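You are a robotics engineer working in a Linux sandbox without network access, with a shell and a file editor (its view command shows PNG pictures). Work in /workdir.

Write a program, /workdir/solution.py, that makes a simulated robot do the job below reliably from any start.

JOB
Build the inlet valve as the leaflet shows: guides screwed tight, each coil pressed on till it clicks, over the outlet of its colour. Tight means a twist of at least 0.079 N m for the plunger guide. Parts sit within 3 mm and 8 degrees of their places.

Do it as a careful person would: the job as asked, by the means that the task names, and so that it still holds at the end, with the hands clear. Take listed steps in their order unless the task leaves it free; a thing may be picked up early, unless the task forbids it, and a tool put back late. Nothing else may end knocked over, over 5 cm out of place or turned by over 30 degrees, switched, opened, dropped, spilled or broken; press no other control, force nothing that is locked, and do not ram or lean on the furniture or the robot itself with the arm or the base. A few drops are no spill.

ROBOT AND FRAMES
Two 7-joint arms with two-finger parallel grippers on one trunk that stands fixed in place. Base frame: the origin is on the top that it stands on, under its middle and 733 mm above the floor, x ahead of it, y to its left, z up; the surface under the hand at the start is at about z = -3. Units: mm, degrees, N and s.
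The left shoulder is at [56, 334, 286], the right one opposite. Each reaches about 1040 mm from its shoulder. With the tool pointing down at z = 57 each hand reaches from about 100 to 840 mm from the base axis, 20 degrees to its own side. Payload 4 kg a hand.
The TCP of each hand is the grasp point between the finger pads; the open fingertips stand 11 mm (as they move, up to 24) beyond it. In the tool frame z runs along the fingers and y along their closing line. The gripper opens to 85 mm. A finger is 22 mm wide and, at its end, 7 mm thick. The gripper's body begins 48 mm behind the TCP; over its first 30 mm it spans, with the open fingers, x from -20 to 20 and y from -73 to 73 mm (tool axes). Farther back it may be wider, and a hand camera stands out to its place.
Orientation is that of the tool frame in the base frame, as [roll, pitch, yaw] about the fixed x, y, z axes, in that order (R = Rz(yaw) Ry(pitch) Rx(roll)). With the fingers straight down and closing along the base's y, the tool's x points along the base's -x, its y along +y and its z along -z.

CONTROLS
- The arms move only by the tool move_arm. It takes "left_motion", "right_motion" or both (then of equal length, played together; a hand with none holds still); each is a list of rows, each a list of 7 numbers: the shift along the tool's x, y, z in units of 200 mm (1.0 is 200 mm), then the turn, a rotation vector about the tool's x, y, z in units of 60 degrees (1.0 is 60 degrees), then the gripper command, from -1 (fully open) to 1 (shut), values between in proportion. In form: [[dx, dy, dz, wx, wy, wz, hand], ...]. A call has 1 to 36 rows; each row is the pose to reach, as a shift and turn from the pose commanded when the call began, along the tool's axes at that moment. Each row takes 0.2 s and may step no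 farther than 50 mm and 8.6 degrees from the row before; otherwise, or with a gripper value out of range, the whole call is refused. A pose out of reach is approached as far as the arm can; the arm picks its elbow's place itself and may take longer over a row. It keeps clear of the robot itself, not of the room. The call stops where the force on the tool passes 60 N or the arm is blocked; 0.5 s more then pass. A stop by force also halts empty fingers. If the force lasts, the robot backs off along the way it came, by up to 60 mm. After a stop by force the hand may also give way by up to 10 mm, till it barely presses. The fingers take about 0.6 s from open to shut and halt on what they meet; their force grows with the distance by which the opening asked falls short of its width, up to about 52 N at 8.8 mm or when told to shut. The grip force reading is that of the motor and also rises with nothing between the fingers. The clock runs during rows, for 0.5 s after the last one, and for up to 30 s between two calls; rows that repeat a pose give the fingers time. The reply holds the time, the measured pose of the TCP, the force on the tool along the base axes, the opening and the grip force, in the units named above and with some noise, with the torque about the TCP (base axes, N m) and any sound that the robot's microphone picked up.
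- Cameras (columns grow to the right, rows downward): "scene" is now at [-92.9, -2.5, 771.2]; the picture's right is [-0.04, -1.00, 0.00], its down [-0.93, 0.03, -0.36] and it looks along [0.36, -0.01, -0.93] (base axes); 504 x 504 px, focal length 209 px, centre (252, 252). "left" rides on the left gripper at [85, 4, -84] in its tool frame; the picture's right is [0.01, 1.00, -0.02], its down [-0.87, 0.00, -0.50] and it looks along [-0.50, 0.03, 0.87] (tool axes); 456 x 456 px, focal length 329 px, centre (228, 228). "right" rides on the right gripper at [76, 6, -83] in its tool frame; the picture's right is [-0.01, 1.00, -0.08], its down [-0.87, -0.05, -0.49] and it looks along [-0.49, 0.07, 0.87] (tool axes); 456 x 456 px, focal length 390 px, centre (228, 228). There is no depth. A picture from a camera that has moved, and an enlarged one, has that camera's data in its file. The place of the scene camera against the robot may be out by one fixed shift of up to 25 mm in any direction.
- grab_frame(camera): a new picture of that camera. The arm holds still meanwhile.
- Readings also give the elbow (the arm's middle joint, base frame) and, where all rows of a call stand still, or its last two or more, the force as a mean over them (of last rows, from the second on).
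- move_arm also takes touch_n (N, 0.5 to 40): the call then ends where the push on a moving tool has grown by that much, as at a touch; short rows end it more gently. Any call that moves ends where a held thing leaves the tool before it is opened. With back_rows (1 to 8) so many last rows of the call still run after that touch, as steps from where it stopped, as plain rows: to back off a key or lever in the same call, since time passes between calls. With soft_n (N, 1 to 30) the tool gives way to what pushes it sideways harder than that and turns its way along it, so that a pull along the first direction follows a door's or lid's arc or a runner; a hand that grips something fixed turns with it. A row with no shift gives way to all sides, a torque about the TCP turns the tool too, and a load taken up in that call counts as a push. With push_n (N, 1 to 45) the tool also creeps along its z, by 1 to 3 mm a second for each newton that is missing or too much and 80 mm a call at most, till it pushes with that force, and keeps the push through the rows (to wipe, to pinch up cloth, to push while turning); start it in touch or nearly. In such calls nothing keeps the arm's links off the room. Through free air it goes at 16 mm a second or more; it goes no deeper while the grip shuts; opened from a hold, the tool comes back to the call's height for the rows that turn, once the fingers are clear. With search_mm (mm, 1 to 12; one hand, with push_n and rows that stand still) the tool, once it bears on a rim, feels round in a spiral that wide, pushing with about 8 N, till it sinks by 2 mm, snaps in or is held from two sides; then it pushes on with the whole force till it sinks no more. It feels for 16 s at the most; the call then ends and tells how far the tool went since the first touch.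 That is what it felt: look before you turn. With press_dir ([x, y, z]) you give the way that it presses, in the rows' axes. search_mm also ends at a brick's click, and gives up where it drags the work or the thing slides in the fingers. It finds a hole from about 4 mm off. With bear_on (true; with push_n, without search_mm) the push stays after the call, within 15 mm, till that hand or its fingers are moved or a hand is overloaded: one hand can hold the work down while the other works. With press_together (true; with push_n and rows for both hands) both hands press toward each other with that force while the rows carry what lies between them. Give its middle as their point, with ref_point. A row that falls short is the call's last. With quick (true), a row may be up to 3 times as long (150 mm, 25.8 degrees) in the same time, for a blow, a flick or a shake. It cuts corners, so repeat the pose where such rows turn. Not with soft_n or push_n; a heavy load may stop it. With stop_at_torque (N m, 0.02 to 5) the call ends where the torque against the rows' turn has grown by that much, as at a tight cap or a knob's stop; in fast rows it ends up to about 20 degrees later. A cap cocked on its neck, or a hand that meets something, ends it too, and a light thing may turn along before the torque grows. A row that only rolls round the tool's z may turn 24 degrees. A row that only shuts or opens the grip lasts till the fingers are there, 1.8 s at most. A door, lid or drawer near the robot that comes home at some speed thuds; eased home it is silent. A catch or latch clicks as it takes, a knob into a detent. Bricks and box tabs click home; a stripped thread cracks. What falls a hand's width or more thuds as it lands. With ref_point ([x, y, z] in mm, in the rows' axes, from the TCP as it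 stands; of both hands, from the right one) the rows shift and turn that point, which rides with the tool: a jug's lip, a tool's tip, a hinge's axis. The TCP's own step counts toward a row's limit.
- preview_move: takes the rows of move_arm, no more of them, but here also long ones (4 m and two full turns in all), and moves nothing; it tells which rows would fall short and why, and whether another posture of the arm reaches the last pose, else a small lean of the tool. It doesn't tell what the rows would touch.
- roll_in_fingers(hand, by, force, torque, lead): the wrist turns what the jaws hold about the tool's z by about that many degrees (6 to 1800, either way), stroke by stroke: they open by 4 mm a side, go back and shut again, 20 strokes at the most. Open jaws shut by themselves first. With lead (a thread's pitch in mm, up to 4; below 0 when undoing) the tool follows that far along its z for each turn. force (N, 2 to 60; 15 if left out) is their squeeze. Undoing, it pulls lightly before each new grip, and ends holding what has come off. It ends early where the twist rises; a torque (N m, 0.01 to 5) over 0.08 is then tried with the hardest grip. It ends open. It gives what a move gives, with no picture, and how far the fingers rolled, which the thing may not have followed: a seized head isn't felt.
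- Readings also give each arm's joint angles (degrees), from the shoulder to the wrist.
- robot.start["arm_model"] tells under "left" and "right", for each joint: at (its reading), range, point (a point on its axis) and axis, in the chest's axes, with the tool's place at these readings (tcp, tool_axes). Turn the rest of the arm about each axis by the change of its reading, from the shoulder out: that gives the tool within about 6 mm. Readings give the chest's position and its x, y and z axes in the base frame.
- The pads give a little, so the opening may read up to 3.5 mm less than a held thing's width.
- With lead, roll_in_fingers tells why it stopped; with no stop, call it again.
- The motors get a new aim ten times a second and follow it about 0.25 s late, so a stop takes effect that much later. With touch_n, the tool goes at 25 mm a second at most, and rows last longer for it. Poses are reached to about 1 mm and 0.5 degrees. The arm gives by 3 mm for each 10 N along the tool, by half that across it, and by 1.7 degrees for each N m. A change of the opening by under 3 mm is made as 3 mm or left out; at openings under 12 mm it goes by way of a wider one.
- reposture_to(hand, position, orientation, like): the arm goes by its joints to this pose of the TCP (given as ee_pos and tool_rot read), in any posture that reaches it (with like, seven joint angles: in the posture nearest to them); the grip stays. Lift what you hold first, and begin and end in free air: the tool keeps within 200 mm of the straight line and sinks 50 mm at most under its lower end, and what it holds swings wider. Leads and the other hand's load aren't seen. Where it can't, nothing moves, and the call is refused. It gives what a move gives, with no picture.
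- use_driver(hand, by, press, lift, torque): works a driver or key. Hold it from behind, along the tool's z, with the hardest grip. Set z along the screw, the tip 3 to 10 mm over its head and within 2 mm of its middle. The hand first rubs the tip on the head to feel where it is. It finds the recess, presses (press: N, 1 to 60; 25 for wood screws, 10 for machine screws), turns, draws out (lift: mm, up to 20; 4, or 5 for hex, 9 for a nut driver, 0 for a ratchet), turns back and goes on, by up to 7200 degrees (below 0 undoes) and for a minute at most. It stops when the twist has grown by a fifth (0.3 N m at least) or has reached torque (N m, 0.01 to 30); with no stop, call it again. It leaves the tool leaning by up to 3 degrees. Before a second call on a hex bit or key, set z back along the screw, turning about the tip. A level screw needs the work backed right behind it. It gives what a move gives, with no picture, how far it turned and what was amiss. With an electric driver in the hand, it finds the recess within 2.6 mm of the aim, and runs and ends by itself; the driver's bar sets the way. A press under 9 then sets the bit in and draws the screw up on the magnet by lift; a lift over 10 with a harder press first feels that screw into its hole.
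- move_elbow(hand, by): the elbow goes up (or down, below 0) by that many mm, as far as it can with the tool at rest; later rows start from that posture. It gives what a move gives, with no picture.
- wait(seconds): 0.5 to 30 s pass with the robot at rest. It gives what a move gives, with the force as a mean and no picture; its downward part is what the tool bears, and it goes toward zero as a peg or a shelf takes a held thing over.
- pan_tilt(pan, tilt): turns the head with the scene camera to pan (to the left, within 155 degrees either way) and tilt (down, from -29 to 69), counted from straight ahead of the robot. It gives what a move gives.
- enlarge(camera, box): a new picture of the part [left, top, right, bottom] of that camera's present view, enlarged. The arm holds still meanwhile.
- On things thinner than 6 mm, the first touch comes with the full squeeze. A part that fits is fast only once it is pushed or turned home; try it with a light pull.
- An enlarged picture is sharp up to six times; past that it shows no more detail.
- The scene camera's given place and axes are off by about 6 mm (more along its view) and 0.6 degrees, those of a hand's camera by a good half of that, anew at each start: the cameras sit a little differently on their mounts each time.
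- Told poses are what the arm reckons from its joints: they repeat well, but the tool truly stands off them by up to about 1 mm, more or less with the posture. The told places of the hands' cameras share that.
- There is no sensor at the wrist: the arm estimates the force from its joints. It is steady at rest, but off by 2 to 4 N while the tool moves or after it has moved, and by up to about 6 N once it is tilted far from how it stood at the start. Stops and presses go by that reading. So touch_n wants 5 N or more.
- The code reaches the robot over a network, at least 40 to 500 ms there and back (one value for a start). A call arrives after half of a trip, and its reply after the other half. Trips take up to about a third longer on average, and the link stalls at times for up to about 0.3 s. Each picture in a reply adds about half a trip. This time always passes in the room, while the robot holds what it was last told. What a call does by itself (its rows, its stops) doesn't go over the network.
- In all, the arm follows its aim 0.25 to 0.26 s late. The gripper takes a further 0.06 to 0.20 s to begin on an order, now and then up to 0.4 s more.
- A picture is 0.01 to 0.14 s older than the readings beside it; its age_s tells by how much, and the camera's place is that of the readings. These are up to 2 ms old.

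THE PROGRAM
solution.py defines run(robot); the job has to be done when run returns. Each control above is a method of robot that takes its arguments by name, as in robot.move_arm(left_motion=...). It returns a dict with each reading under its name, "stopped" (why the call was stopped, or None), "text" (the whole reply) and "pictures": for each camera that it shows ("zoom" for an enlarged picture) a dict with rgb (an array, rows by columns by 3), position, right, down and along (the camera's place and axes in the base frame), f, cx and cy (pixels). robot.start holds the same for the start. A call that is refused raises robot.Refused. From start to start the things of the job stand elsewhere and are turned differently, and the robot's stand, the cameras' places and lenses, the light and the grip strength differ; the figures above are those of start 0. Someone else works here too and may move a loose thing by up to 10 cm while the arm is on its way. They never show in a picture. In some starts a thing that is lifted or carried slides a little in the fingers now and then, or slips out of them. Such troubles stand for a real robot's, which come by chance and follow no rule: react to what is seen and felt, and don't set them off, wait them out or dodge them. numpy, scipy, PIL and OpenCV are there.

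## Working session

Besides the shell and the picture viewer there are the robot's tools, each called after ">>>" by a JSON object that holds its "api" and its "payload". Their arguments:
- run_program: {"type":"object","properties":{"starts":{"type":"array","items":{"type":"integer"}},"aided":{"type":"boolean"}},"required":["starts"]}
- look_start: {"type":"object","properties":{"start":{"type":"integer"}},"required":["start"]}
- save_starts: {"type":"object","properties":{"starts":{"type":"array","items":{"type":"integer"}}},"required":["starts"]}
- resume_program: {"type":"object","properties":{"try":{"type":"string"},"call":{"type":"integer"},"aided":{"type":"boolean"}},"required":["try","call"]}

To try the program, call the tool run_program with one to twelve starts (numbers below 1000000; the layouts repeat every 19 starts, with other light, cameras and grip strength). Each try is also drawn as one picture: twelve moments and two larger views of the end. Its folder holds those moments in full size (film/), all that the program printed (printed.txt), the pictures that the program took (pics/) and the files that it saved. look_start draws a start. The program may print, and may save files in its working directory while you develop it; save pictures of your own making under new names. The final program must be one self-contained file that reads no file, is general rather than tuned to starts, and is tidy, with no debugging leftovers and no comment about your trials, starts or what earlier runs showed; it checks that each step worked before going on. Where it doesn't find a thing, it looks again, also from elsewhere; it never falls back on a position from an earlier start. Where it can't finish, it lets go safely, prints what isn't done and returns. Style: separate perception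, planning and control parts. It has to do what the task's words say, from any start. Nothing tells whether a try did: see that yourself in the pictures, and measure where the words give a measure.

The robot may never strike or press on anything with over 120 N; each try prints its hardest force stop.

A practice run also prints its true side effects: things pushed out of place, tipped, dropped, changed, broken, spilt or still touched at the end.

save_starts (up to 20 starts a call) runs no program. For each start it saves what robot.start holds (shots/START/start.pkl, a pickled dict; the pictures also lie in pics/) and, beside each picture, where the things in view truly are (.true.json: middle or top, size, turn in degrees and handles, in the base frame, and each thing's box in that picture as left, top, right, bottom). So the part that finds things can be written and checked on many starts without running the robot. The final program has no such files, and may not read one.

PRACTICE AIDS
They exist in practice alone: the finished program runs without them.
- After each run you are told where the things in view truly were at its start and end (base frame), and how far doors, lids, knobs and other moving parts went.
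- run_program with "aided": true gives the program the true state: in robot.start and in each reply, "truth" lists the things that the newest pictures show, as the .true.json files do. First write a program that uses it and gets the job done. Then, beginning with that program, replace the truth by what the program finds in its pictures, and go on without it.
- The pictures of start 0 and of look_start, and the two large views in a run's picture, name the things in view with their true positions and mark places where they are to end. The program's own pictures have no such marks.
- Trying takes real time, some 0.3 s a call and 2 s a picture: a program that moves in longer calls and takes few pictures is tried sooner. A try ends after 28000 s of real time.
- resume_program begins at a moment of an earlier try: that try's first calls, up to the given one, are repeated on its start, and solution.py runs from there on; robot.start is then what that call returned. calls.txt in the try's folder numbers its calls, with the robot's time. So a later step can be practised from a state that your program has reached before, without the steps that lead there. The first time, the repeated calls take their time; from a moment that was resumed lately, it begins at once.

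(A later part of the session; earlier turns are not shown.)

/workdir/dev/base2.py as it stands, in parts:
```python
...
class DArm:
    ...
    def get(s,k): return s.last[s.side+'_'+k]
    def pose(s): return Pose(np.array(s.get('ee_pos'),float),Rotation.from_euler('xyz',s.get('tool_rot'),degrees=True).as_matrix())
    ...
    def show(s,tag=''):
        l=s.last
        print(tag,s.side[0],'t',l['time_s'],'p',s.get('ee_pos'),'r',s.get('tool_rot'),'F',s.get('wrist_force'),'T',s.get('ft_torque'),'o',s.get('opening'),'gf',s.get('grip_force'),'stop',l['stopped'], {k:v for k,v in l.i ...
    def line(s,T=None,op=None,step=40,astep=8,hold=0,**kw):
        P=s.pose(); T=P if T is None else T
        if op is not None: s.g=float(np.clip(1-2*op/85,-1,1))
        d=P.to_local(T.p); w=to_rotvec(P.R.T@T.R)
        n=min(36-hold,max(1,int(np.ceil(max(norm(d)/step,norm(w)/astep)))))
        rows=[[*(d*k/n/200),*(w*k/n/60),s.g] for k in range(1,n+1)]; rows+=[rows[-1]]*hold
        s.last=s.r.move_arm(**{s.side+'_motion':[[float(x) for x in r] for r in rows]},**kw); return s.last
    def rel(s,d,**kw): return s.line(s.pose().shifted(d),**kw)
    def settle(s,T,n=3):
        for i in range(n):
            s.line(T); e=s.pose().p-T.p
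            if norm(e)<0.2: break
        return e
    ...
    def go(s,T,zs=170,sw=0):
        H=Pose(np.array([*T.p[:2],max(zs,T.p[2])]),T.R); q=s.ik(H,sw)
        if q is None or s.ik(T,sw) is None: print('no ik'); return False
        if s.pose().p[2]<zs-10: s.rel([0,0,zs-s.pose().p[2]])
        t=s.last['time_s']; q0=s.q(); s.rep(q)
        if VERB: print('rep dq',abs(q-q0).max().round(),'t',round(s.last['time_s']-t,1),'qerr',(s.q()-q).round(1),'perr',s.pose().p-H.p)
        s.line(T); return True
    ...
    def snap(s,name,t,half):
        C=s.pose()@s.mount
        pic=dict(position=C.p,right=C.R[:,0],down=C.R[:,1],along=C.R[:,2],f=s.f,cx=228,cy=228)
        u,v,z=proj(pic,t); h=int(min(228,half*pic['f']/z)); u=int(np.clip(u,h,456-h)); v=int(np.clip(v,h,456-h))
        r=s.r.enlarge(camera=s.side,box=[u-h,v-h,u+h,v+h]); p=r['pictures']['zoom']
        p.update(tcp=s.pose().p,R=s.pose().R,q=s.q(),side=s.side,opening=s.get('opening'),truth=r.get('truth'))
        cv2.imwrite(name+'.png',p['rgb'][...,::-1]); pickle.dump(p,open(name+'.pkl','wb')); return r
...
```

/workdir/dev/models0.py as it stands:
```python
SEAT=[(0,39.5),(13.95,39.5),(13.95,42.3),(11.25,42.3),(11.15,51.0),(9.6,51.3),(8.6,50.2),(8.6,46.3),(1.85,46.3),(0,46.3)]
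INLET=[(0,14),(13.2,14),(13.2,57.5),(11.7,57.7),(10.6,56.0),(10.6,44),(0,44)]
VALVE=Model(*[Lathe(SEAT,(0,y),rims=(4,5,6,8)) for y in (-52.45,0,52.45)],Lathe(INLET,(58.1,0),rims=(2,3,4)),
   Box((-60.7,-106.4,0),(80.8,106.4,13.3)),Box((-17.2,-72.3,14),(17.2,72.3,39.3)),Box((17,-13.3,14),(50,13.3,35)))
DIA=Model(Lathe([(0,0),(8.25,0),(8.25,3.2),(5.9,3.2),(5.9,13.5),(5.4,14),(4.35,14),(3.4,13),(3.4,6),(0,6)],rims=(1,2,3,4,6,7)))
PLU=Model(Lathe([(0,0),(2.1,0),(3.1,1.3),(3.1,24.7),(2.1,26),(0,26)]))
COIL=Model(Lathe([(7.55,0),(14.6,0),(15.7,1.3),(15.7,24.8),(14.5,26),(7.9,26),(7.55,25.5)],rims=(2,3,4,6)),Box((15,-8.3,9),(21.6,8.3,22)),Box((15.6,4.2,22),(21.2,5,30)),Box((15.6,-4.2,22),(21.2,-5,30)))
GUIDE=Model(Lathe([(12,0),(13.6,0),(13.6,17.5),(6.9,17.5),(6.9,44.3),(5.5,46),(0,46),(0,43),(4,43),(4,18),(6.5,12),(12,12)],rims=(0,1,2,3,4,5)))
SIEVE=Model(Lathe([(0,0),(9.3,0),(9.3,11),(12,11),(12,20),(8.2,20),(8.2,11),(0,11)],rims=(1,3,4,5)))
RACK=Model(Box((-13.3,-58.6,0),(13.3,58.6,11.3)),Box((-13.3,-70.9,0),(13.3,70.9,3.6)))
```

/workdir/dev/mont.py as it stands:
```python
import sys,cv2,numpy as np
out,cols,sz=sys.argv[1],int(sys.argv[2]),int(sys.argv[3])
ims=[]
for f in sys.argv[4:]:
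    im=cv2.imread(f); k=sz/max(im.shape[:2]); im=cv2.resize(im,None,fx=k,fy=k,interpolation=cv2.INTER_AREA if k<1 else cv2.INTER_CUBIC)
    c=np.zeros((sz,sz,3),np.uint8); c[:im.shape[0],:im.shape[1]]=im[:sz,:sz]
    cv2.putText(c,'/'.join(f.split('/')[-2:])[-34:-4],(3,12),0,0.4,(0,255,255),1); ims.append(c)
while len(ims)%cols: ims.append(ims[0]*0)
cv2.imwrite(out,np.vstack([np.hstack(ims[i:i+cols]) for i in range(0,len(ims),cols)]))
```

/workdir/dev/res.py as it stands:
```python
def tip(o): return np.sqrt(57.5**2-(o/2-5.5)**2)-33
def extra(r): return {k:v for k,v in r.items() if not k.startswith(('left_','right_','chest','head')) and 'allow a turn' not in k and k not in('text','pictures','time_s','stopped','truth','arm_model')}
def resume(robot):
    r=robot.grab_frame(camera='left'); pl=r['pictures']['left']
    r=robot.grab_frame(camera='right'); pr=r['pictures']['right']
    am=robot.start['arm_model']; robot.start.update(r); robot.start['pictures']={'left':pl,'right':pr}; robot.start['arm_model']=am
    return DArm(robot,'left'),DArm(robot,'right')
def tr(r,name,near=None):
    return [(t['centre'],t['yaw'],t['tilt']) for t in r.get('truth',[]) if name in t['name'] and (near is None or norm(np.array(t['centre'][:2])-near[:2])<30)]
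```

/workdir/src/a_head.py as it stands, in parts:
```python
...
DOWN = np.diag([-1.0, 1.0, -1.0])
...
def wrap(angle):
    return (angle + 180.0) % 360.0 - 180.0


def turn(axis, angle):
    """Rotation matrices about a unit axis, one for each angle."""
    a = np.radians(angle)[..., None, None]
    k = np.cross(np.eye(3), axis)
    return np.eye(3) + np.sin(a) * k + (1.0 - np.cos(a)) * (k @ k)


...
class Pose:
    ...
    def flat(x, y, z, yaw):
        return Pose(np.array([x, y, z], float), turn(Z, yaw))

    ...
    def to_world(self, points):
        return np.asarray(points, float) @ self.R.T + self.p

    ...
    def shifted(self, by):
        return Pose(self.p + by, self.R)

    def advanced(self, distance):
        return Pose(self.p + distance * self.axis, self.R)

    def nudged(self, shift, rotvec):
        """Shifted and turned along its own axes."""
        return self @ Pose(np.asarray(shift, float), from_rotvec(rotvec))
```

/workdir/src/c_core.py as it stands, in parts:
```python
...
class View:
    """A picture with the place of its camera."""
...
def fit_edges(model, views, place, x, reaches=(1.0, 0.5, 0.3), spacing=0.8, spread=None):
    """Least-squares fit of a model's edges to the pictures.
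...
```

>>> {"api": "resume_program", "payload": {"try": "013_start0", "call": 96, "aided": true}}

```text
start 0: the program ran to its end; ended at 323 s after 22 calls; force stops 0; side effects: none; picture: runs/014_start0/film.png
truly, at the start (base frame, mm): steel plunger middle [391.0, 269.0, 14.0], turned -92.0 degrees; valve diaphragm middle [309.0, 77.0, 4.0], turned 160.0 degrees; steel plunger middle [390.0, 224.0, 14.0], turned -92.0 degrees; valve diaphragm middle [396.0, -134.0, 4.0], turned 44.0 degrees; steel plunger middle [389.0, 179.0, 14.0], turned -92.0 degrees; inlet sieve middle [184.0, -342.0, 7.0], turned -42.0 degrees; plunger guide middle [472.0, 163.0, 9.0], turned 116.0 degrees; red valve coil middle [206.0, -181.0, 10.0], turned -19.0 degrees; plunger guide middle [471.0, 398.0, 9.0], turned 136.0 degrees; blue valve coil middle [278.0, -85.0, 10.0], turned -53.0 degrees; plunger guide middle [548.0, 244.0, 9.0], turned 128.0 degrees; green valve coil middle [508.0, -16.0, 10.0], turned -87.0 degrees; inlet valve leaflet middle [688.0, -100.0, 129.0], turned -98.0 degrees
truly, at the end (base frame, mm): valve diaphragm middle [306.0, 3.0, 4.0], turned -71.0 degrees; steel plunger middle [391.0, 269.0, 14.0], turned -92.0 degrees; steel plunger middle [389.0, 179.0, 14.0], turned -92.0 degrees; inlet sieve middle [184.0, -342.0, 7.0], turned -42.0 degrees; plunger guide middle [384.0, 41.0, 63.0], turned 91.0 degrees; red valve coil middle [206.0, -181.0, 10.0], turned -19.0 degrees; plunger guide middle [471.0, 398.0, 9.0], turned 136.0 degrees; blue valve coil middle [278.0, -85.0, 10.0], turned -53.0 degrees; plunger guide middle [548.0, 244.0, 9.0], turned 128.0 degrees; green valve coil middle [508.0, -16.0, 10.0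], turned -87.0 degrees; inlet valve leaflet middle [688.0, -100.0, 129.0], turned -98.0 degrees
roll 0.1 r t 212.7 p [384.0, 40.7, 90.2] r [179.8, -0.6, -30.9] F [0.8, -1.3, 0.6] T [0.21, 0.08, 0.07] o 22.0 gf 0.0 stop the twist at the wrist rose to the torque asked for {'fingers rolled': 2.0, 'strokes': 2}
     [([384.0, 41.0, 63.0], 93.0, 0)]
roll 0.1 r t 224.5 p [383.7, 40.9, 90.2] r [180.0, -0.5, -37.5] F [-0.5, -2.2, 1.6] T [0.25, -0.19, 0.08] o 22.0 gf 0.1 stop the twist at the wrist rose to the torque asked for {'fingers rolled': 2.0, 'strokes': 2}
     [([384.0, 41.0, 63.0], 93.0, 0)]
roll 0.12 r t 236.4 p [383.4, 41.2, 90.1] r [180.0, -0.5, -46.2] F [-0.2, -0.9, 1.1] T [0.18, -0.14, 0.04] o 22.0 gf 0.0 stop the twist at the wrist rose to the torque asked for {'fingers rolled': 2.0, 'strokes': 2}
     [([384.0, 41.0, 63.0], 92.0, 0)]
roll 0.14 r t 248.1 p [383.2, 41.6, 90.0] r [-179.9, -0.5, -53.5] F [-0.1, 0.0, 0.5] T [0.14, -0.19, 0.23] o 22.0 gf 0.0 stop the twist at the wrist rose to the torque asked for {'fingers rolled': 2.0, 'strokes': 2}
     [([384.0, 41.0, 63.0], 91.0, 0)]
roll 0.17 r t 260.0 p [383.1, 42.1, 90.1] r [-179.9, -0.4, -60.1] F [-0.6, 0.6, 1.1] T [0.07, -0.16, -0.04] o 22.0 gf 0.0 stop the twist at the wrist rose to the torque asked for {'fingers rolled': 2.0, 'strokes': 2}
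     [([384.0, 41.0, 63.0], 92.0, 0)]
roll 0.2 r t 271.9 p [383.5, 41.6, 90.0] r [-179.9, -0.3, -67.4] F [0.2, -0.9, -0.4] T [0.14, -0.09, -0.06] o 22.0 gf 0.0 stop the twist at the wrist rose to the torque asked for {'fingers rolled': 2.0, 'strokes': 2}
     [([384.0, 41.0, 63.0], 93.0, 0)]
roll 0.25 r t 283.9 p [383.7, 41.4, 90.0] r [-179.9, -0.3, -77.8] F [-0.5, -0.6, 1.0] T [0.15, -0.1, 0.16] o 22.0 gf 0.2 stop the twist at the wrist rose to the torque asked for {'fingers rolled': 3.0, 'strokes': 2}
     [([384.0, 41.0, 63.0], 92.0, 0)]
roll 0.3 r t 295.6 p [383.9, 42.0, 89.9] r [-179.9, -0.2, -87.9] F [0.4, -0.7, 0.9] T [0.0, 0.02, 0.05] o 22.0 gf 0.1 stop the twist at the wrist rose to the torque asked for {'fingers rolled': 9.0, 'strokes': 2}
     [([384.0, 41.0, 63.0], 94.0, 0)]
roll 0.4 r t 307.8 p [384.6, 42.0, 89.9] r [-179.9, 0.0, -111.7] F [0.3, -0.4, 1.5] T [0.23, -0.12, -0.04] o 22.0 gf 0.1 stop the twist at the wrist rose to the torque asked for {'fingers rolled': 12.0, 'strokes': 2}
     [([384.0, 41.0, 63.0], 92.0, 0)]
roll 0.5 r t 323.1 p [383.9, 40.2, 90.0] r [-180.0, 0.0, -141.0] F [-0.4, -0.7, 0.0] T [-0.04, -0.08, 0.07] o 22.0 gf 0.0 stop None {'fingers rolled': 90.0, 'strokes': 2}
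     [([384.0, 41.0, 63.0], 91.0, 0)]
```

```bash
cd /workdir; cat > dev/p9.py <<'E'
def run(robot):
    L,R=resume(robot); T0=-3.3
    ER=Pose(np.zeros(3)).nudged((5.4,6.3,-11.75),(.51,-.4,.1))
    V=Pose.flat(382.58,-11.27,T0,-1.59); S=V.to_world([0,52.45,0]); I=V.to_world([58.1,0,0])
    def at(xy,ztip,o,yaw): return Pose(np.array([xy[0],xy[1],ztip+tip(o)]),turn(Z,yaw)@DOWN)
    def snd(): return {k:v for k,v in extra(R.last).items() if 'stopped in' not in k}
    R.rel([0,0,60]); R.line(op=50)
    C=np.array([206,-181,T0])
    R.go(at(C,70,31,-19+90)); r=R.snap('d0',C+[0,0,15],35); v=View(r['pictures']['zoom'],ER); cam=v.camera
    best=None
    for yaw in (-19+90,-19-90):
        c=C[:2]-3*turn(Z,yaw)[:2,0]
        x,s=fit_edges(COIL,[v],lambda x,v:(Pose.flat(x[0],x[1],T0,x[2]),cam),[*c,yaw],reaches=(2,1,.5))
        print(x,s)
        if best is None or s>best[1]: best=(x,s)
    x=best[0]; yaw=x[2]; dyaw=0 if abs(wrap(yaw-71))<90 else 180
    print(R.settle(at(x,35,31,yaw+dyaw))); print(R.settle(at(x,T0+10,31,yaw+dyaw))); R.line(op=20,hold=4); R.show('grip')
    R.rel([0,0,100]); R.snap('d1',R.pose().advanced(15).p,35)
    y2=-1.59+dyaw
    R.go(at(S,T0+115,31,y2),zs=170); print(R.settle(at(S,T0+105,31,y2))); R.snap('d2',S+[0,0,95],40)
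    R.line(at(S,T0+66,31,y2),step=1.5,touch_n=6); R.show('touch'); print('tip z',R.pose().p[2]-tip(31)-T0)
    for F in (5,10,15,20,25,30,35,40,45):
        R.line(hold=6,push_n=F); R.show('push %d'%F); print('tip z',R.pose().p[2]-tip(31)-T0)
        if 'click' in R.last['text']: break
    print(R.last['text'][:600])
    R.snap('d3',S+[0,0,80],40); print(tr(R.last,'red'))
    R.line(R.pose().shifted([0,0,4]),step=1,touch_n=5); R.show('pull')
    R.line(op=40,hold=3); R.rel([0,0,50]); R.snap('d4',S+[0,0,80],40); print(tr(R.last,'red'))
E
cat src/a_head.py src/b_shapes.py src/c_core.py src/d_kin.py dev/models0.py dev/base2.py dev/res.py dev/p9.py > solution.py
```

```text
(no output)
```

>>> {"api": "resume_program", "payload": {"try": "013_start0", "call": 96, "aided": true}}

```text
start 0: the program ran to its end; ended at 266 s after 36 calls; force stops 0; side effects: none; picture: runs/015_start0/film.png
truly, at the start (base frame, mm): steel plunger middle [391.0, 269.0, 14.0], turned -92.0 degrees; valve diaphragm middle [309.0, 77.0, 4.0], turned 160.0 degrees; steel plunger middle [390.0, 224.0, 14.0], turned -92.0 degrees; valve diaphragm middle [396.0, -134.0, 4.0], turned 44.0 degrees; steel plunger middle [389.0, 179.0, 14.0], turned -92.0 degrees; inlet sieve middle [184.0, -342.0, 7.0], turned -42.0 degrees; plunger guide middle [472.0, 163.0, 9.0], turned 116.0 degrees; red valve coil middle [206.0, -181.0, 10.0], turned -19.0 degrees; plunger guide middle [471.0, 398.0, 9.0], turned 136.0 degrees; blue valve coil middle [278.0, -85.0, 10.0], turned -53.0 degrees; plunger guide middle [548.0, 244.0, 9.0], turned 128.0 degrees; green valve coil middle [508.0, -16.0, 10.0], turned -87.0 degrees; inlet valve leaflet middle [688.0, -100.0, 129.0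], turned -98.0 degrees
truly, at the end (base frame, mm): valve diaphragm middle [306.0, 3.0, 4.0], turned -71.0 degrees; steel plunger middle [389.0, 179.0, 14.0], turned -92.0 degrees; inlet sieve middle [184.0, -342.0, 7.0], turned -42.0 degrees; plunger guide middle [384.0, 41.0, 63.0], turned 93.0 degrees; red valve coil middle [206.0, -181.0, 10.0], turned -19.0 degrees; plunger guide middle [471.0, 398.0, 9.0], turned 136.0 degrees; blue valve coil middle [278.0, -85.0, 10.0], turned -53.0 degrees; plunger guide middle [548.0, 244.0, 9.0], turned 128.0 degrees; green valve coil middle [508.0, -16.0, 10.0], turned -87.0 degrees; inlet valve leaflet middle [688.0, -100.0, 129.0], turned -98.0 degrees
4.8 p [217.1, -170.4, 60.4] r [179.6, -0.3, -104.5] F [0.9, -1.8, 1.9] T [0.17, 0.1, 0.2] o 20.4 gf 0.0 stop None {}
[0.86 0.24 0.78]
touch r t 241.4 p [384.0, 41.1, 86.4] r [-179.9, -0.1, 178.5] F [0.0, -1.4, 0.7] T [0.25, -0.12, 0.08] o 20.4 gf 0.1 stop None {}
tip z 66.07624173546938
push 5 r t 243.4 p [383.8, 41.1, 81.5] r [180.0, -0.1, 178.5] F [-0.7, -2.2, 6.0] T [0.34, -0.1, 0.11] o 20.4 gf 0.1 stop None {}
tip z 61.176241735469375
push 10 r t 245.4 p [383.8, 41.2, 81.4] r [180.0, -0.1, 178.5] F [-1.7, -3.4, 9.9] T [0.32, -0.1, 0.1] o 20.4 gf 0.1 stop None {}
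tip z 61.07624173546938
push 15 r t 247.5 p [383.8, 41.3, 81.3] r [-179.9, 0.0, 178.6] F [-2.8, -4.7, 15.6] T [0.21, -0.06, 0.19] o 20.8 gf 1.5 stop None {}
tip z 60.97624173546937
push 20 r t 249.5 p [383.8, 41.5, 81.3] r [-179.8, 0.0, 178.6] F [-3.7, -6.0, 19.6] T [0.16, -0.04, 0.16] o 20.8 gf 2.9 stop None {}
tip z 60.97624173546937
push 25 r t 251.5 p [383.8, 41.6, 81.5] r [-180.0, 0.3, 178.3] F [-4.7, -5.7, 25.9] T [-0.05, 0.06, 0.06] o 18.4 gf 5.9 stop None {}
tip z 61.176241735469375
push 30 r t 254.2 p [383.8, 43.4, 81.4] r [-179.7, 0.5, 178.6] F [-5.0, -3.5, 29.4] T [-0.24, 0.1, 0.06] o 21.6 gf 3.3 stop None {}
tip z 61.07624173546938
push 35 r t 256.2 p [384.0, 42.5, 81.5] r [-179.6, 0.4, 178.3] F [-5.4, -5.9, 33.9] T [-0.45, 0.17, 0.02] o 20.0 gf 5.2 stop None {}
tip z 61.176241735469375
push 40 r t 258.2 p [384.0, 42.6, 81.4] r [-179.5, 0.5, 178.3] F [-6.6, -7.2, 39.5] T [-0.51, 0.21, 0.04] o 20.0 gf 5.2 stop None {}
tip z 61.07624173546938
push 45 r t 260.3 p [384.0, 42.7, 81.4] r [-179.5, 0.5, 178.3] F [-7.7, -8.4, 45.0] T [-0.63, 0.25, 0.01] o 20.0 gf 5.4 stop None {}
tip z 61.07624173546938
time_s: 260.3
left_ee_pos: [79.7, 660.2, 350.5]
left_tool_rot: [-180.0, 0.0, 89.8]
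left_wrist_force: [1.5, -0.8, -1.5]
left_mean force: [1.48, -0.75, -1.61]
left_ft_torque: [0.31, 0.15, -0.06]
left_opening: 85.2
left_grip_force: 0.0
left_joint angles: [-73.0, 2.4, 14.5, 96.1, -0.6, 81.6, -2.2]
left_elbow: [60.1, 350.0, 706.0]
right_ee_pos: [384.0, 42.7, 81.4]
right_tool_rot: [-179.5, 0.5, 178.3]
right_wrist_force: [-7.7, -8.4, 45.0]
right_mean force: [-7.7, -8.07, 44.44]
right_ft_torque: [-0.63, 0.25, 0.01]
right_opening: 20.0
right_grip_force: 5.4
right_joint angles: [47.0, 39.9, -3.7, 94.3, 
[([206.0, -181.0, 10.0], -19.0, 0)]
pull r t 261.9 p [384.0, 42.6, 81.5] r [-179.6, 0.5, 178.2] F [-6.1, -5.3, 37.7] T [-0.48, 0.2, -0.02] o 20.0 gf 5.1 stop None {}
[([206.0, -181.0, 10.0], -19.0, 0)]
```

```bash
cd /workdir; cut -c1-520 runs/015_start0/printed.txt | head -8;  R=runs/015_start0; python dev/mont.py dev/m.png 3 456 $R/d0.png $R/d1.png $R/d2.png
```

```text
no ik
[ 205.02 -183.84   71.  ] 0.0
[ 206.98 -178.16 -109.  ] 0.0
[13.38 15.74  7.58]
[12.08 13.44 30.08]
grip r t 214.8 p [217.1, -170.4, 60.4] r [179.6, -0.3, -104.5] F [0.9, -1.8, 1.9] T [0.17, 0.1, 0.2] o 20.4 gf 0.0 stop None {}
[0.86 0.24 0.78]
touch r t 241.4 p [384.0, 41.1, 86.4] r [-179.9, -0.1, 178.5] F [0.0, -1.4, 0.7] T [0.25, -0.12, 0.08] o 20.4 gf 0.1 stop None {}
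```

View /workdir/dev/m.png

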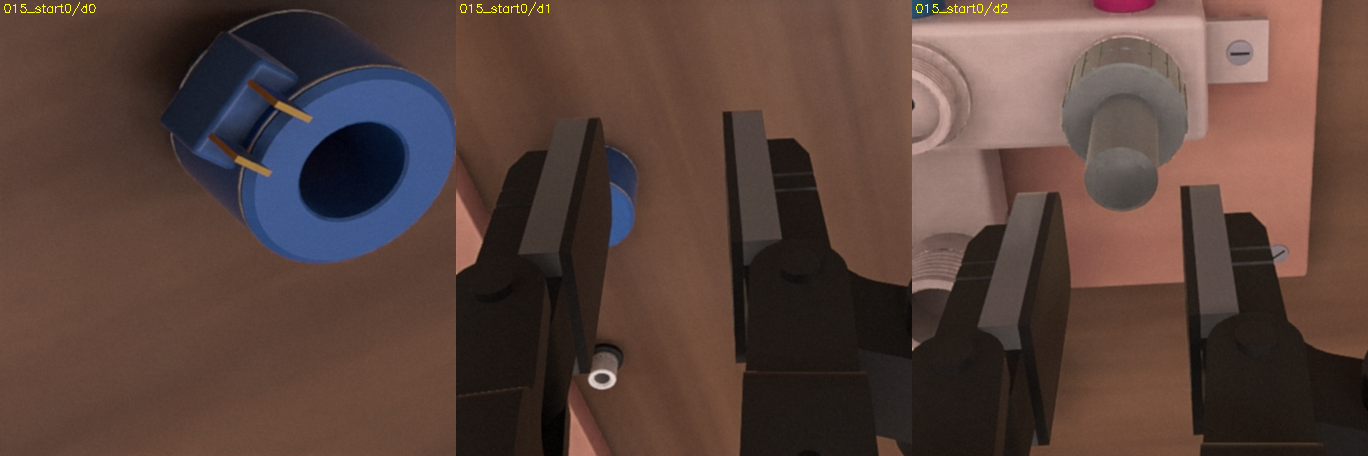

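```bash
cd /workdir; sed -i 's/C=np.array(\[206,-181,T0\])/C=np.array([278,-85,T0])/; s/at(C,70,31,-19+90)/at(C,70,31,-53-90)/; s/for yaw in (-19+90,-19-90)/for yaw in (-53+90,-53-90)/; s/abs(wrap(yaw-71))/abs(wrap(yaw+143))/; s/tr(R.last,.red.)/tr(R.last,"blue")/g' dev/p9.py; cat src/a_head.py src/b_shapes.py src/c_core.py src/d_kin.py dev/models0.py dev/base2.py dev/res.py dev/p9.py > solution.py
```

```text
(no output)
```

>>> {"api": "resume_program", "payload": {"try": "013_start0", "call": 96, "aided": true}}

```text
start 0: the program ran to its end; ended at 255 s after 39 calls; force stops 0; side effects: none; picture: runs/016_start0/film.png
truly, at the start (base frame, mm): steel plunger middle [391.0, 269.0, 14.0], turned -92.0 degrees; valve diaphragm middle [309.0, 77.0, 4.0], turned 160.0 degrees; steel plunger middle [390.0, 224.0, 14.0], turned -92.0 degrees; valve diaphragm middle [396.0, -134.0, 4.0], turned 44.0 degrees; steel plunger middle [389.0, 179.0, 14.0], turned -92.0 degrees; inlet sieve middle [184.0, -342.0, 7.0], turned -42.0 degrees; plunger guide middle [472.0, 163.0, 9.0], turned 116.0 degrees; red valve coil middle [206.0, -181.0, 10.0], turned -19.0 degrees; plunger guide middle [471.0, 398.0, 9.0], turned 136.0 degrees; blue valve coil middle [278.0, -85.0, 10.0], turned -53.0 degrees; plunger guide middle [548.0, 244.0, 9.0], turned 128.0 degrees; green valve coil middle [508.0, -16.0, 10.0], turned -87.0 degrees; inlet valve leaflet middle [688.0, -100.0, 129.0], turned -98.0 degrees
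truly, at the end (base frame, mm): valve diaphragm middle [306.0, 3.0, 4.0], turned -71.0 degrees; inlet sieve middle [184.0, -342.0, 7.0], turned -42.0 degrees; plunger guide middle [384.0, 41.0, 63.0], turned 94.0 degrees; red valve coil middle [206.0, -181.0, 10.0], turned -19.0 degrees; plunger guide middle [471.0, 398.0, 9.0], turned 136.0 degrees; blue valve coil middle [387.0, 41.0, 71.0], turned -92.0 degrees; plunger guide middle [548.0, 244.0, 9.0], turned 128.0 degrees; inlet valve leaflet middle [688.0, -100.0, 129.0], turned -98.0 degrees
uch as was asked; the commanded pose now lies on the row's line, as far along as the tool got {'stopped in row 25 (right hand)': "the force on the tool changed by as much as was asked; the commanded pose now lies on the row's line, as far along as the tool got"}
tip z 71.27624173546937
push 5 r t 233.2 p [383.9, 40.9, 91.5] r [179.9, 0.0, -1.4] F [-2.4, -2.7, 4.6] T [0.14, -0.36, 0.1] o 30.0 gf 45.1 stop None {}
tip z 71.17624173546938
push 10 r t 235.2 p [383.9, 41.0, 91.5] r [179.9, 0.0, -1.4] F [-3.1, -3.8, 8.6] T [0.1, -0.31, 0.1] o 30.0 gf 45.4 stop None {}
tip z 71.17624173546938
push 15 r t 237.3 p [383.9, 41.0, 91.5] r [179.9, 0.0, -1.4] F [-4.5, -5.1, 14.4] T [0.03, -0.28, 0.09] o 30.0 gf 45.0 stop None {}
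tip z 71.17624173546938
push 20 r t 239.3 p [383.9, 41.0, 91.5] r [179.9, 0.0, -1.4] F [-5.6, -6.5, 19.8] T [-0.03, -0.23, 0.08] o 30.0 gf 45.3 stop None {}
tip z 71.17624173546938
push 25 r t 241.3 p [383.9, 41.0, 91.5] r [179.9, 0.0, -1.4] F [-6.8, -8.0, 25.4] T [-0.05, -0.19, 0.08] o 30.0 gf 45.1 stop None {}
tip z 71.17624173546938
push 30 r t 243.3 p [383.9, 41.0, 91.5] r [179.9, 0.0, -1.4] F [-7.5, -9.1, 29.4] T [-0.07, -0.14, 0.08] o 30.0 gf 44.7 stop None {}
tip z 71.17624173546938
push 35 r t 245.3 p [383.9, 41.0, 91.5] r [179.9, -0.1, -1.4] F [-8.5, -10.0, 33.2] T [-0.12, -0.14, 0.07] o 30.0 gf 44.9 stop None {}
tip z 71.17624173546938
push 40 r t 247.4 p [383.9, 41.0, 91.4] r [179.9, -0.2, -1.4] F [-10.5, -12.1, 40.6] T [-0.17, -0.19, 0.06] o 30.0 gf 45.4 stop None {}
tip z 71.07624173546938
push 45 r t 249.4 p [384.0, 41.0, 91.3] r [179.9, -0.3, -1.4] F [-11.5, -13.3, 44.4] T [-0.17, -0.23, 0.07] o 30.0 gf 45.0 stop None {}
tip z 70.97624173546937
time_s: 249.4
left_ee_pos: [79.7, 660.2, 350.5]
left_tool_rot: [-180.0, 0.0, 89.8]
left_wrist_force: [1.4, -0.6, -1.6]
left_mean force: [1.49, -0.78, -1.7]
left_ft_torque: [0.28, 0.13, -0.06]
left_opening: 85.2
left_grip_force: 0.0
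left_joint angles: [-73.0, 2.4, 14.5, 96.1, -0.6, 81.6, -2.2]
left_elbow: [60.1, 350.0, 706.0]
right_ee_pos: [384.0, 41.0, 91.3]
right_tool_rot: [179.9, -0.3, -1.4]
right_wrist_force: [-11.5, -13.3, 44.4]
right_mean force: [-11.24, -13.05, 43.99]
right_ft_torque: [-0.17, -0.23, 0.07]
right_opening: 30.0
right_grip_force: 45.0
right_joint angles: [49.1, 38.5, 0.3, 94
[([388.0, 41.0, 71.0], -92.0, 0)]
pull r t 251.0 p [383.9, 41.0, 91.3] r [-180.0, -0.3, -1.4] F [-9.9, -11.3, 36.9] T [-0.1, -0.28, 0.07] o 30.0 gf 45.6 stop None {}
[([387.0, 41.0, 71.0], -92.0, 0)]
```

```bash
cd /workdir; cut -c1-720 runs/016_start0/printed.txt | head -9; grep -il "click" runs/016_start0/*.txt;  R=runs/016_start0; python dev/mont.py dev/m.png 3 456 $R/d0.png $R/d1.png $R/d2.png $R/d3.png $R/d4.png
```

```text
[275.21 -86.85  36.48] 0.784791111946106
[ 280.68  -82.67 -141.8 ] 0.27615371346473694
[0.59 0.25 0.48]
[-0.41  0.25  0.48]
grip r t 216.7 p [274.7, -86.7, 30.7] r [-179.9, 0.1, 36.8] F [-0.2, -0.5, -1.0] T [0.02, -0.02, 0.07] o 30.0 gf 45.2 stop None {}
[ 0.06 -0.36 -0.32]
touch r t 231.2 p [383.9, 40.9, 91.6] r [179.9, -0.1, -1.4] F [-1.6, -1.9, 1.1] T [0.17, -0.41, 0.09] o 30.0 gf 44.8 stop stopped in row 25 (right hand): the force on the tool changed by as much as was asked; the commanded pose now lies on the row's line, as far along as the tool got {'stopped in row 25 (right hand)': "the force on the tool changed by as much as was asked; the commanded pose now lies on the row's line, as far along as the tool got"}
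tip z 71.27624173546937
push 5 r t 233.2 p [383.9, 40.9, 91.5] r [179.9, 0.0, -1.4] F [-2.4, -2.7, 4.6] T [0.14, -0.36, 0.1] o 30.0 gf 45.1 stop None {}
```

View /workdir/dev/m.png

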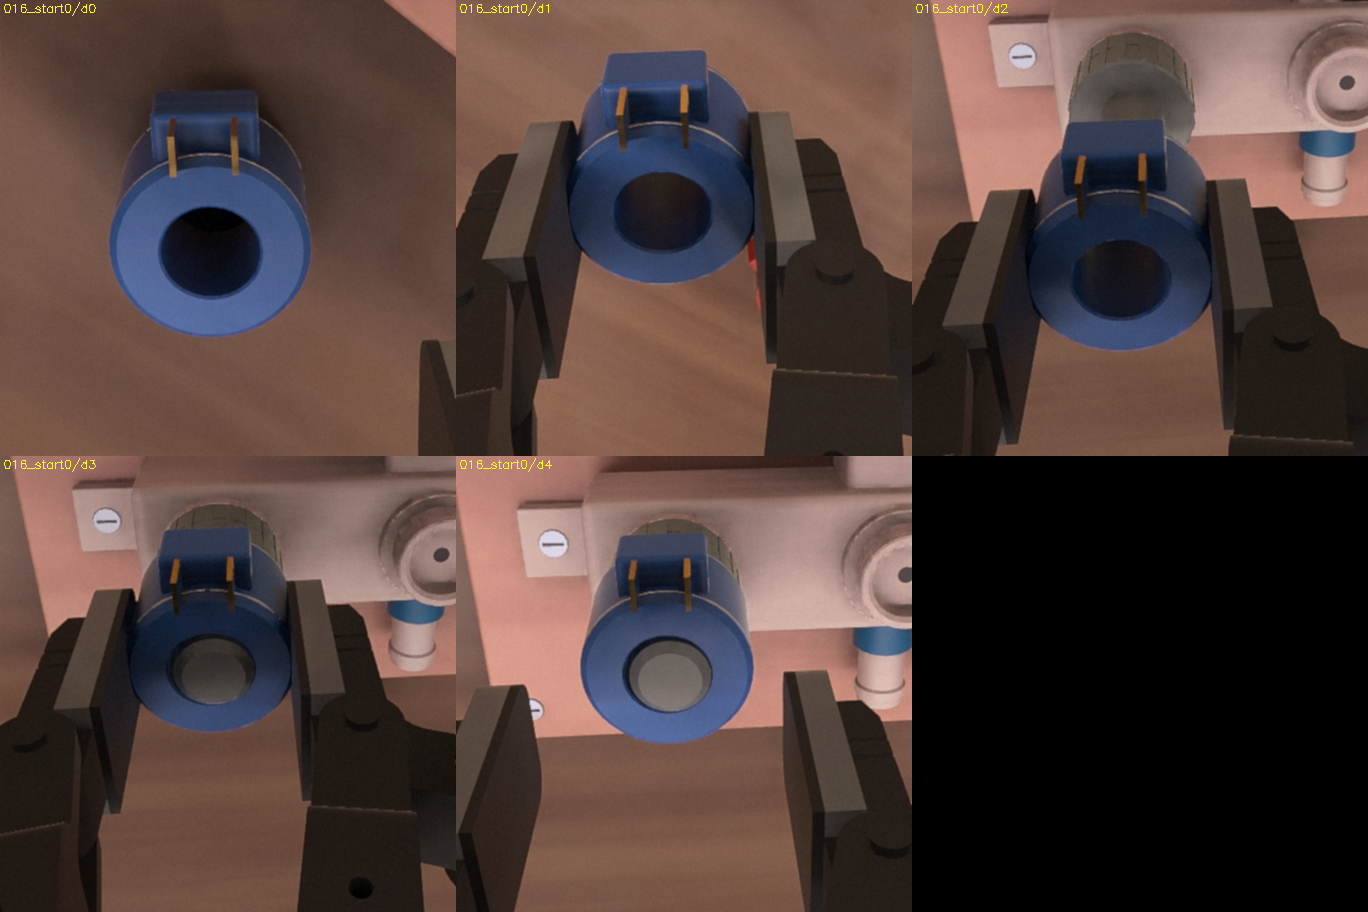

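```bash
cd /workdir; tail -24 runs/016_start0/calls.txt | head -12; cat > dev/p10.py <<'E'
def run(robot):
    L,R=resume(robot); T0=-3.3; R.g=1-2*20/85
    P=R.pose()
    for z in (100,90,85,80,78,77,76,75,74,73,72.5,72,71.5,71,70.5,70,69.5,69,68,67,66):
        R.line(Pose(np.array([383.9,40.9,T0+z+tip(31)]),P.R),hold=3,step=2)
        print(z,round(R.pose().p[2]-tip(31)-T0,2),R.get('mean force'),extra(R.last),[l for l in R.last['text'].split('\n') if not l.startswith(('left','right','chest','head','time'))])
    for k in range(8):
        R.line(R.pose().shifted([0,0,2]),hold=3,step=2)
        print('up',round(R.pose().p[2]-tip(31)-T0,2),R.get('mean force'),extra(R.last))
E
cat src/a_head.py src/b_shapes.py src/c_core.py src/d_kin.py dev/models0.py dev/base2.py dev/res.py dev/p10.py > solution.py
```

```text
112 218.1 s move_arm
113 218.2 s enlarge
114 219.1 s move_arm
115 221.9 s reposture_to
116 222.7 s move_arm
117 223.6 s move_arm
118 224.4 s move_arm
119 225.3 s move_arm
120 225.4 s enlarge
121 231.2 s move_arm
122 233.2 s move_arm
123 235.2 s move_arm
```

>>> {"api": "resume_program", "payload": {"try": "016_start0", "call": 120, "aided": true}}

```text
start 0: the program ran to its end; ended at 272 s after 31 calls; force stops 0; side effects: iv coil1 is still touched; picture: runs/017_start0/film.png
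truly, at the start (base frame, mm): steel plunger middle [391.0, 269.0, 14.0], turned -92.0 degrees; valve diaphragm middle [309.0, 77.0, 4.0], turned 160.0 degrees; steel plunger middle [390.0, 224.0, 14.0], turned -92.0 degrees; valve diaphragm middle [396.0, -134.0, 4.0], turned 44.0 degrees; steel plunger middle [389.0, 179.0, 14.0], turned -92.0 degrees; inlet sieve middle [184.0, -342.0, 7.0], turned -42.0 degrees; plunger guide middle [472.0, 163.0, 9.0], turned 116.0 degrees; red valve coil middle [206.0, -181.0, 10.0], turned -19.0 degrees; plunger guide middle [471.0, 398.0, 9.0], turned 136.0 degrees; blue valve coil middle [278.0, -85.0, 10.0], turned -53.0 degrees; plunger guide middle [548.0, 244.0, 9.0], turned 128.0 degrees; green valve coil middle [508.0, -16.0, 10.0], turned -87.0 degrees; inlet valve leaflet middle [688.0, -100.0, 129.0], turned -98.0 degrees
truly, at the end (base frame, mm): valve diaphragm middle [306.0, 3.0, 4.0], turned -71.0 degrees; inlet sieve middle [184.0, -342.0, 7.0], turned -42.0 degrees; plunger guide middle [384.0, 41.0, 63.0], turned 94.0 degrees; red valve coil middle [206.0, -181.0, 10.0], turned -19.0 degrees; plunger guide middle [471.0, 398.0, 9.0], turned 136.0 degrees; blue valve coil middle [388.0, 41.0, 71.0], turned -92.0 degrees; plunger guide middle [548.0, 244.0, 9.0], turned 128.0 degrees; inlet valve leaflet middle [688.0, -100.0, 129.0], turned -98.0 degrees
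100 100.48 [-2.27, -1.18, -0.07] {} []
90 90.18 [-0.92, -1.56, -0.02] {} []
85 84.68 [0.15, -0.83, 1.8] {} []
80 79.78 [-1.39, -2.17, 0.17] {} []
78 78.08 [-0.92, -2.09, 0.57] {} []
77 76.78 [-0.81, -1.94, 1.02] {} []
76 76.68 [-0.87, -1.83, 1.07] {} []
75 74.38 [-0.86, -1.48, 1.56] {} []
74 74.48 [-0.85, -1.48, 1.99] {} []
73 72.98 [-1.35, -0.97, 1.21] {} []
72.5 71.98 [-1.52, -1.24, 1.17] {} []
72 71.98 [-1.56, -1.28, 1.2] {} []
71.5 71.98 [-1.54, -1.28, 1.18] {} []
71 71.18 [-1.73, -1.47, 2.42] {} []
70.5 71.18 [-2.08, -1.8, 4.29] {} []
70 71.18 [-2.54, -2.33, 6.26] {} []
69.5 71.18 [-3.79, -3.04, 9.62] {} []
69 71.18 [-4.46, -2.3, 12.8] {} []
68 71.08 [-5.65, -3.78, 18.43] {} []
67 71.08 [-5.71, -5.6, 25.59] {} []
66 71.08 [-7.64, -8.01, 35.06] {} []
up 71.08 [-7.23, -7.55, 33.2] {}
up 71.08 [-6.42, -6.58, 29.41] {}
up 71.08 [-5.56, -5.61, 25.62] {}
up 71.08 [-4.75, -4.61, 21.85] {}
up 71.08 [-3.91, -3.62, 18.05] {}
up 71.08 [-3.11, -2.67, 14.28] {}
up 71.08 [-2.27, -1.68, 10.48] {}
up 71.08 [-1.47, -0.66, 6.71] {}
```

```bash
cd /workdir; cut -c1-400 runs/017_start0/printed.txt
```

```text
100 100.48 [-2.27, -1.18, -0.07] {} []
90 90.18 [-0.92, -1.56, -0.02] {} []
85 84.68 [0.15, -0.83, 1.8] {} []
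80 79.78 [-1.39, -2.17, 0.17] {} []
78 78.08 [-0.92, -2.09, 0.57] {} []
77 76.78 [-0.81, -1.94, 1.02] {} []
76 76.68 [-0.87, -1.83, 1.07] {} []
75 74.38 [-0.86, -1.48, 1.56] {} []
74 74.48 [-0.85, -1.48, 1.99] {} []
73 72.98 [-1.35, -0.97, 1.21] {} []
72.5 71.98 [-1.52, -1.24, 1.17] {} []
72 71.98 [-1.56, -1.28, 1.2] {} []
71.5 71.98 [-1.54, -1.28, 1.18] {} []
71 71.18 [-1.73, -1.47, 2.42] {} []
70.5 71.18 [-2.08, -1.8, 4.29] {} []
70 71.18 [-2.54, -2.33, 6.26] {} []
69.5 71.18 [-3.79, -3.04, 9.62] {} []
69 71.18 [-4.46, -2.3, 12.8] {} []
68 71.08 [-5.65, -3.78, 18.43] {} []
67 71.08 [-5.71, -5.6, 25.59] {} []
66 71.08 [-7.64, -8.01, 35.06] {} []
up 71.08 [-7.23, -7.55, 33.2] {}
up 71.08 [-6.42, -6.58, 29.41] {}
up 71.08 [-5.56, -5.61, 25.62] {}
up 71.08 [-4.75, -4.61, 21.85] {}
up 71.08 [-3.91, -3.62, 18.05] {}
up 71.08 [-3.11, -2.67, 14.28] {}
up 71.08 [-2.27, -1.68, 10.48] {}
up 71.08 [-1.47, -0.66, 6.71] {}
```

```bash
cd /workdir; cat > dev/p11.py <<'E'
def run(robot):
    L,R=resume(robot); T0=-3.3; R.g=1-2*20/85
    for k in range(12):
        R.line(R.pose().shifted([0,0,2]),hold=3,step=2)
        print('up',round(R.pose().p[2]-tip(31)-T0,2),R.get('mean force'),extra(R.last))
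    print(tr(robot.grab_frame(camera='right'),'blue'))
E
cat src/a_head.py src/b_shapes.py src/c_core.py src/d_kin.py dev/models0.py dev/base2.py dev/res.py dev/p11.py > solution.py; tail -1 runs/017_start0/calls.txt; ls runs/00[2-5]*/ | head -80
```

```text
151 271.9 s move_arm
runs/002_start1/:
pics

runs/003_start11/:
calls.txt
film
film.png
pics
printed.txt
scene.pkl
scene.png
solution.py

runs/004_start11/:
calls.txt
film
film.png
leaf0.pkl
leaf0.png
leaf1.pkl
leaf1.png
leaf2.pkl
leaf2.png
leaf3.pkl
leaf3.png
leafh0.pkl
leafh0.png
leafh1.pkl
leafh1.png
leafh2.pkl
leafh2.png
leafh3.pkl
leafh3.png
leafh4.pkl
leafh4.png
leafh5.pkl
leafh5.png
leafh6.pkl
leafh6.png
leafh7.pkl
leafh7.png
pics
printed.txt
scene.pkl
scene.png
solution.py

runs/005_start0/:
body0.pkl
body0.png
body1.pkl
body1.png
body2.pkl
body2.png
body3.pkl
body3.png
body4.pkl
body4.png
calls.txt
coil0.pkl
coil0.png
coil1.pkl
coil1.png
coil2.pkl
coil2.png
dia0.pkl
dia0.png
dia1.pkl
dia1.png
film
film.png
gui0.pkl
gui0.png
gui1.pkl
gui1.png
gui2.pkl
gui2.png
pics
plu0.pkl
plu0.png
```

>>> {"api": "resume_program", "payload": {"try": "017_start0", "call": 151, "aided": true}}

```text
start 0: the program ran to its end; ended at 292 s after 15 calls; force stops 0; side effects: iv coil1 is still touched; picture: runs/018_start0/film.png
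truly, at the start (base frame, mm): steel plunger middle [391.0, 269.0, 14.0], turned -92.0 degrees; valve diaphragm middle [309.0, 77.0, 4.0], turned 160.0 degrees; steel plunger middle [390.0, 224.0, 14.0], turned -92.0 degrees; valve diaphragm middle [396.0, -134.0, 4.0], turned 44.0 degrees; steel plunger middle [389.0, 179.0, 14.0], turned -92.0 degrees; inlet sieve middle [184.0, -342.0, 7.0], turned -42.0 degrees; plunger guide middle [472.0, 163.0, 9.0], turned 116.0 degrees; red valve coil middle [206.0, -181.0, 10.0], turned -19.0 degrees; plunger guide middle [471.0, 398.0, 9.0], turned 136.0 degrees; blue valve coil middle [278.0, -85.0, 10.0], turned -53.0 degrees; plunger guide middle [548.0, 244.0, 9.0], turned 128.0 degrees; green valve coil middle [508.0, -16.0, 10.0], turned -87.0 degrees; inlet valve leaflet middle [688.0, -100.0, 129.0], turned -98.0 degrees
truly, at the end (base frame, mm): valve diaphragm middle [306.0, 3.0, 4.0], turned -71.0 degrees; inlet sieve middle [184.0, -342.0, 7.0], turned -42.0 degrees; plunger guide middle [384.0, 41.0, 63.0], turned 94.0 degrees; red valve coil middle [206.0, -181.0, 10.0], turned -19.0 degrees; plunger guide middle [471.0, 398.0, 9.0], turned 136.0 degrees; blue valve coil middle [387.0, 40.0, 92.0], turned -92.0 degrees; plunger guide middle [548.0, 244.0, 9.0], turned 128.0 degrees; inlet valve leaflet middle [688.0, -100.0, 129.0], turned -98.0 degrees
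up 71.18 [-2.4, 0.21, 2.9] {}
up 72.58 [-1.9, -0.45, 0.67] {}
up 74.68 [-1.26, -1.83, -0.04] {}
up 76.58 [-0.36, -1.03, -0.39] {}
up 78.28 [0.0, -0.45, -0.11] {}
up 80.18 [-0.69, -0.68, 0.56] {}
up 82.28 [-0.57, -1.34, 0.23] {}
up 83.88 [-0.96, -0.87, 0.04] {}
up 86.48 [-0.01, -0.25, 0.47] {}
up 88.38 [-0.4, -0.38, 0.54] {}
up 90.38 [-0.09, 0.05, -0.49] {}
up 92.28 [-0.13, -0.45, 0.39] {}
[([387.0, 40.0, 92.0], -92.0, 0)]
```

```bash
cd /workdir; R=runs/004_start11; python dev/mont.py dev/m.png 4 456 $R/leafh?.png
```

```text
(no output)
```

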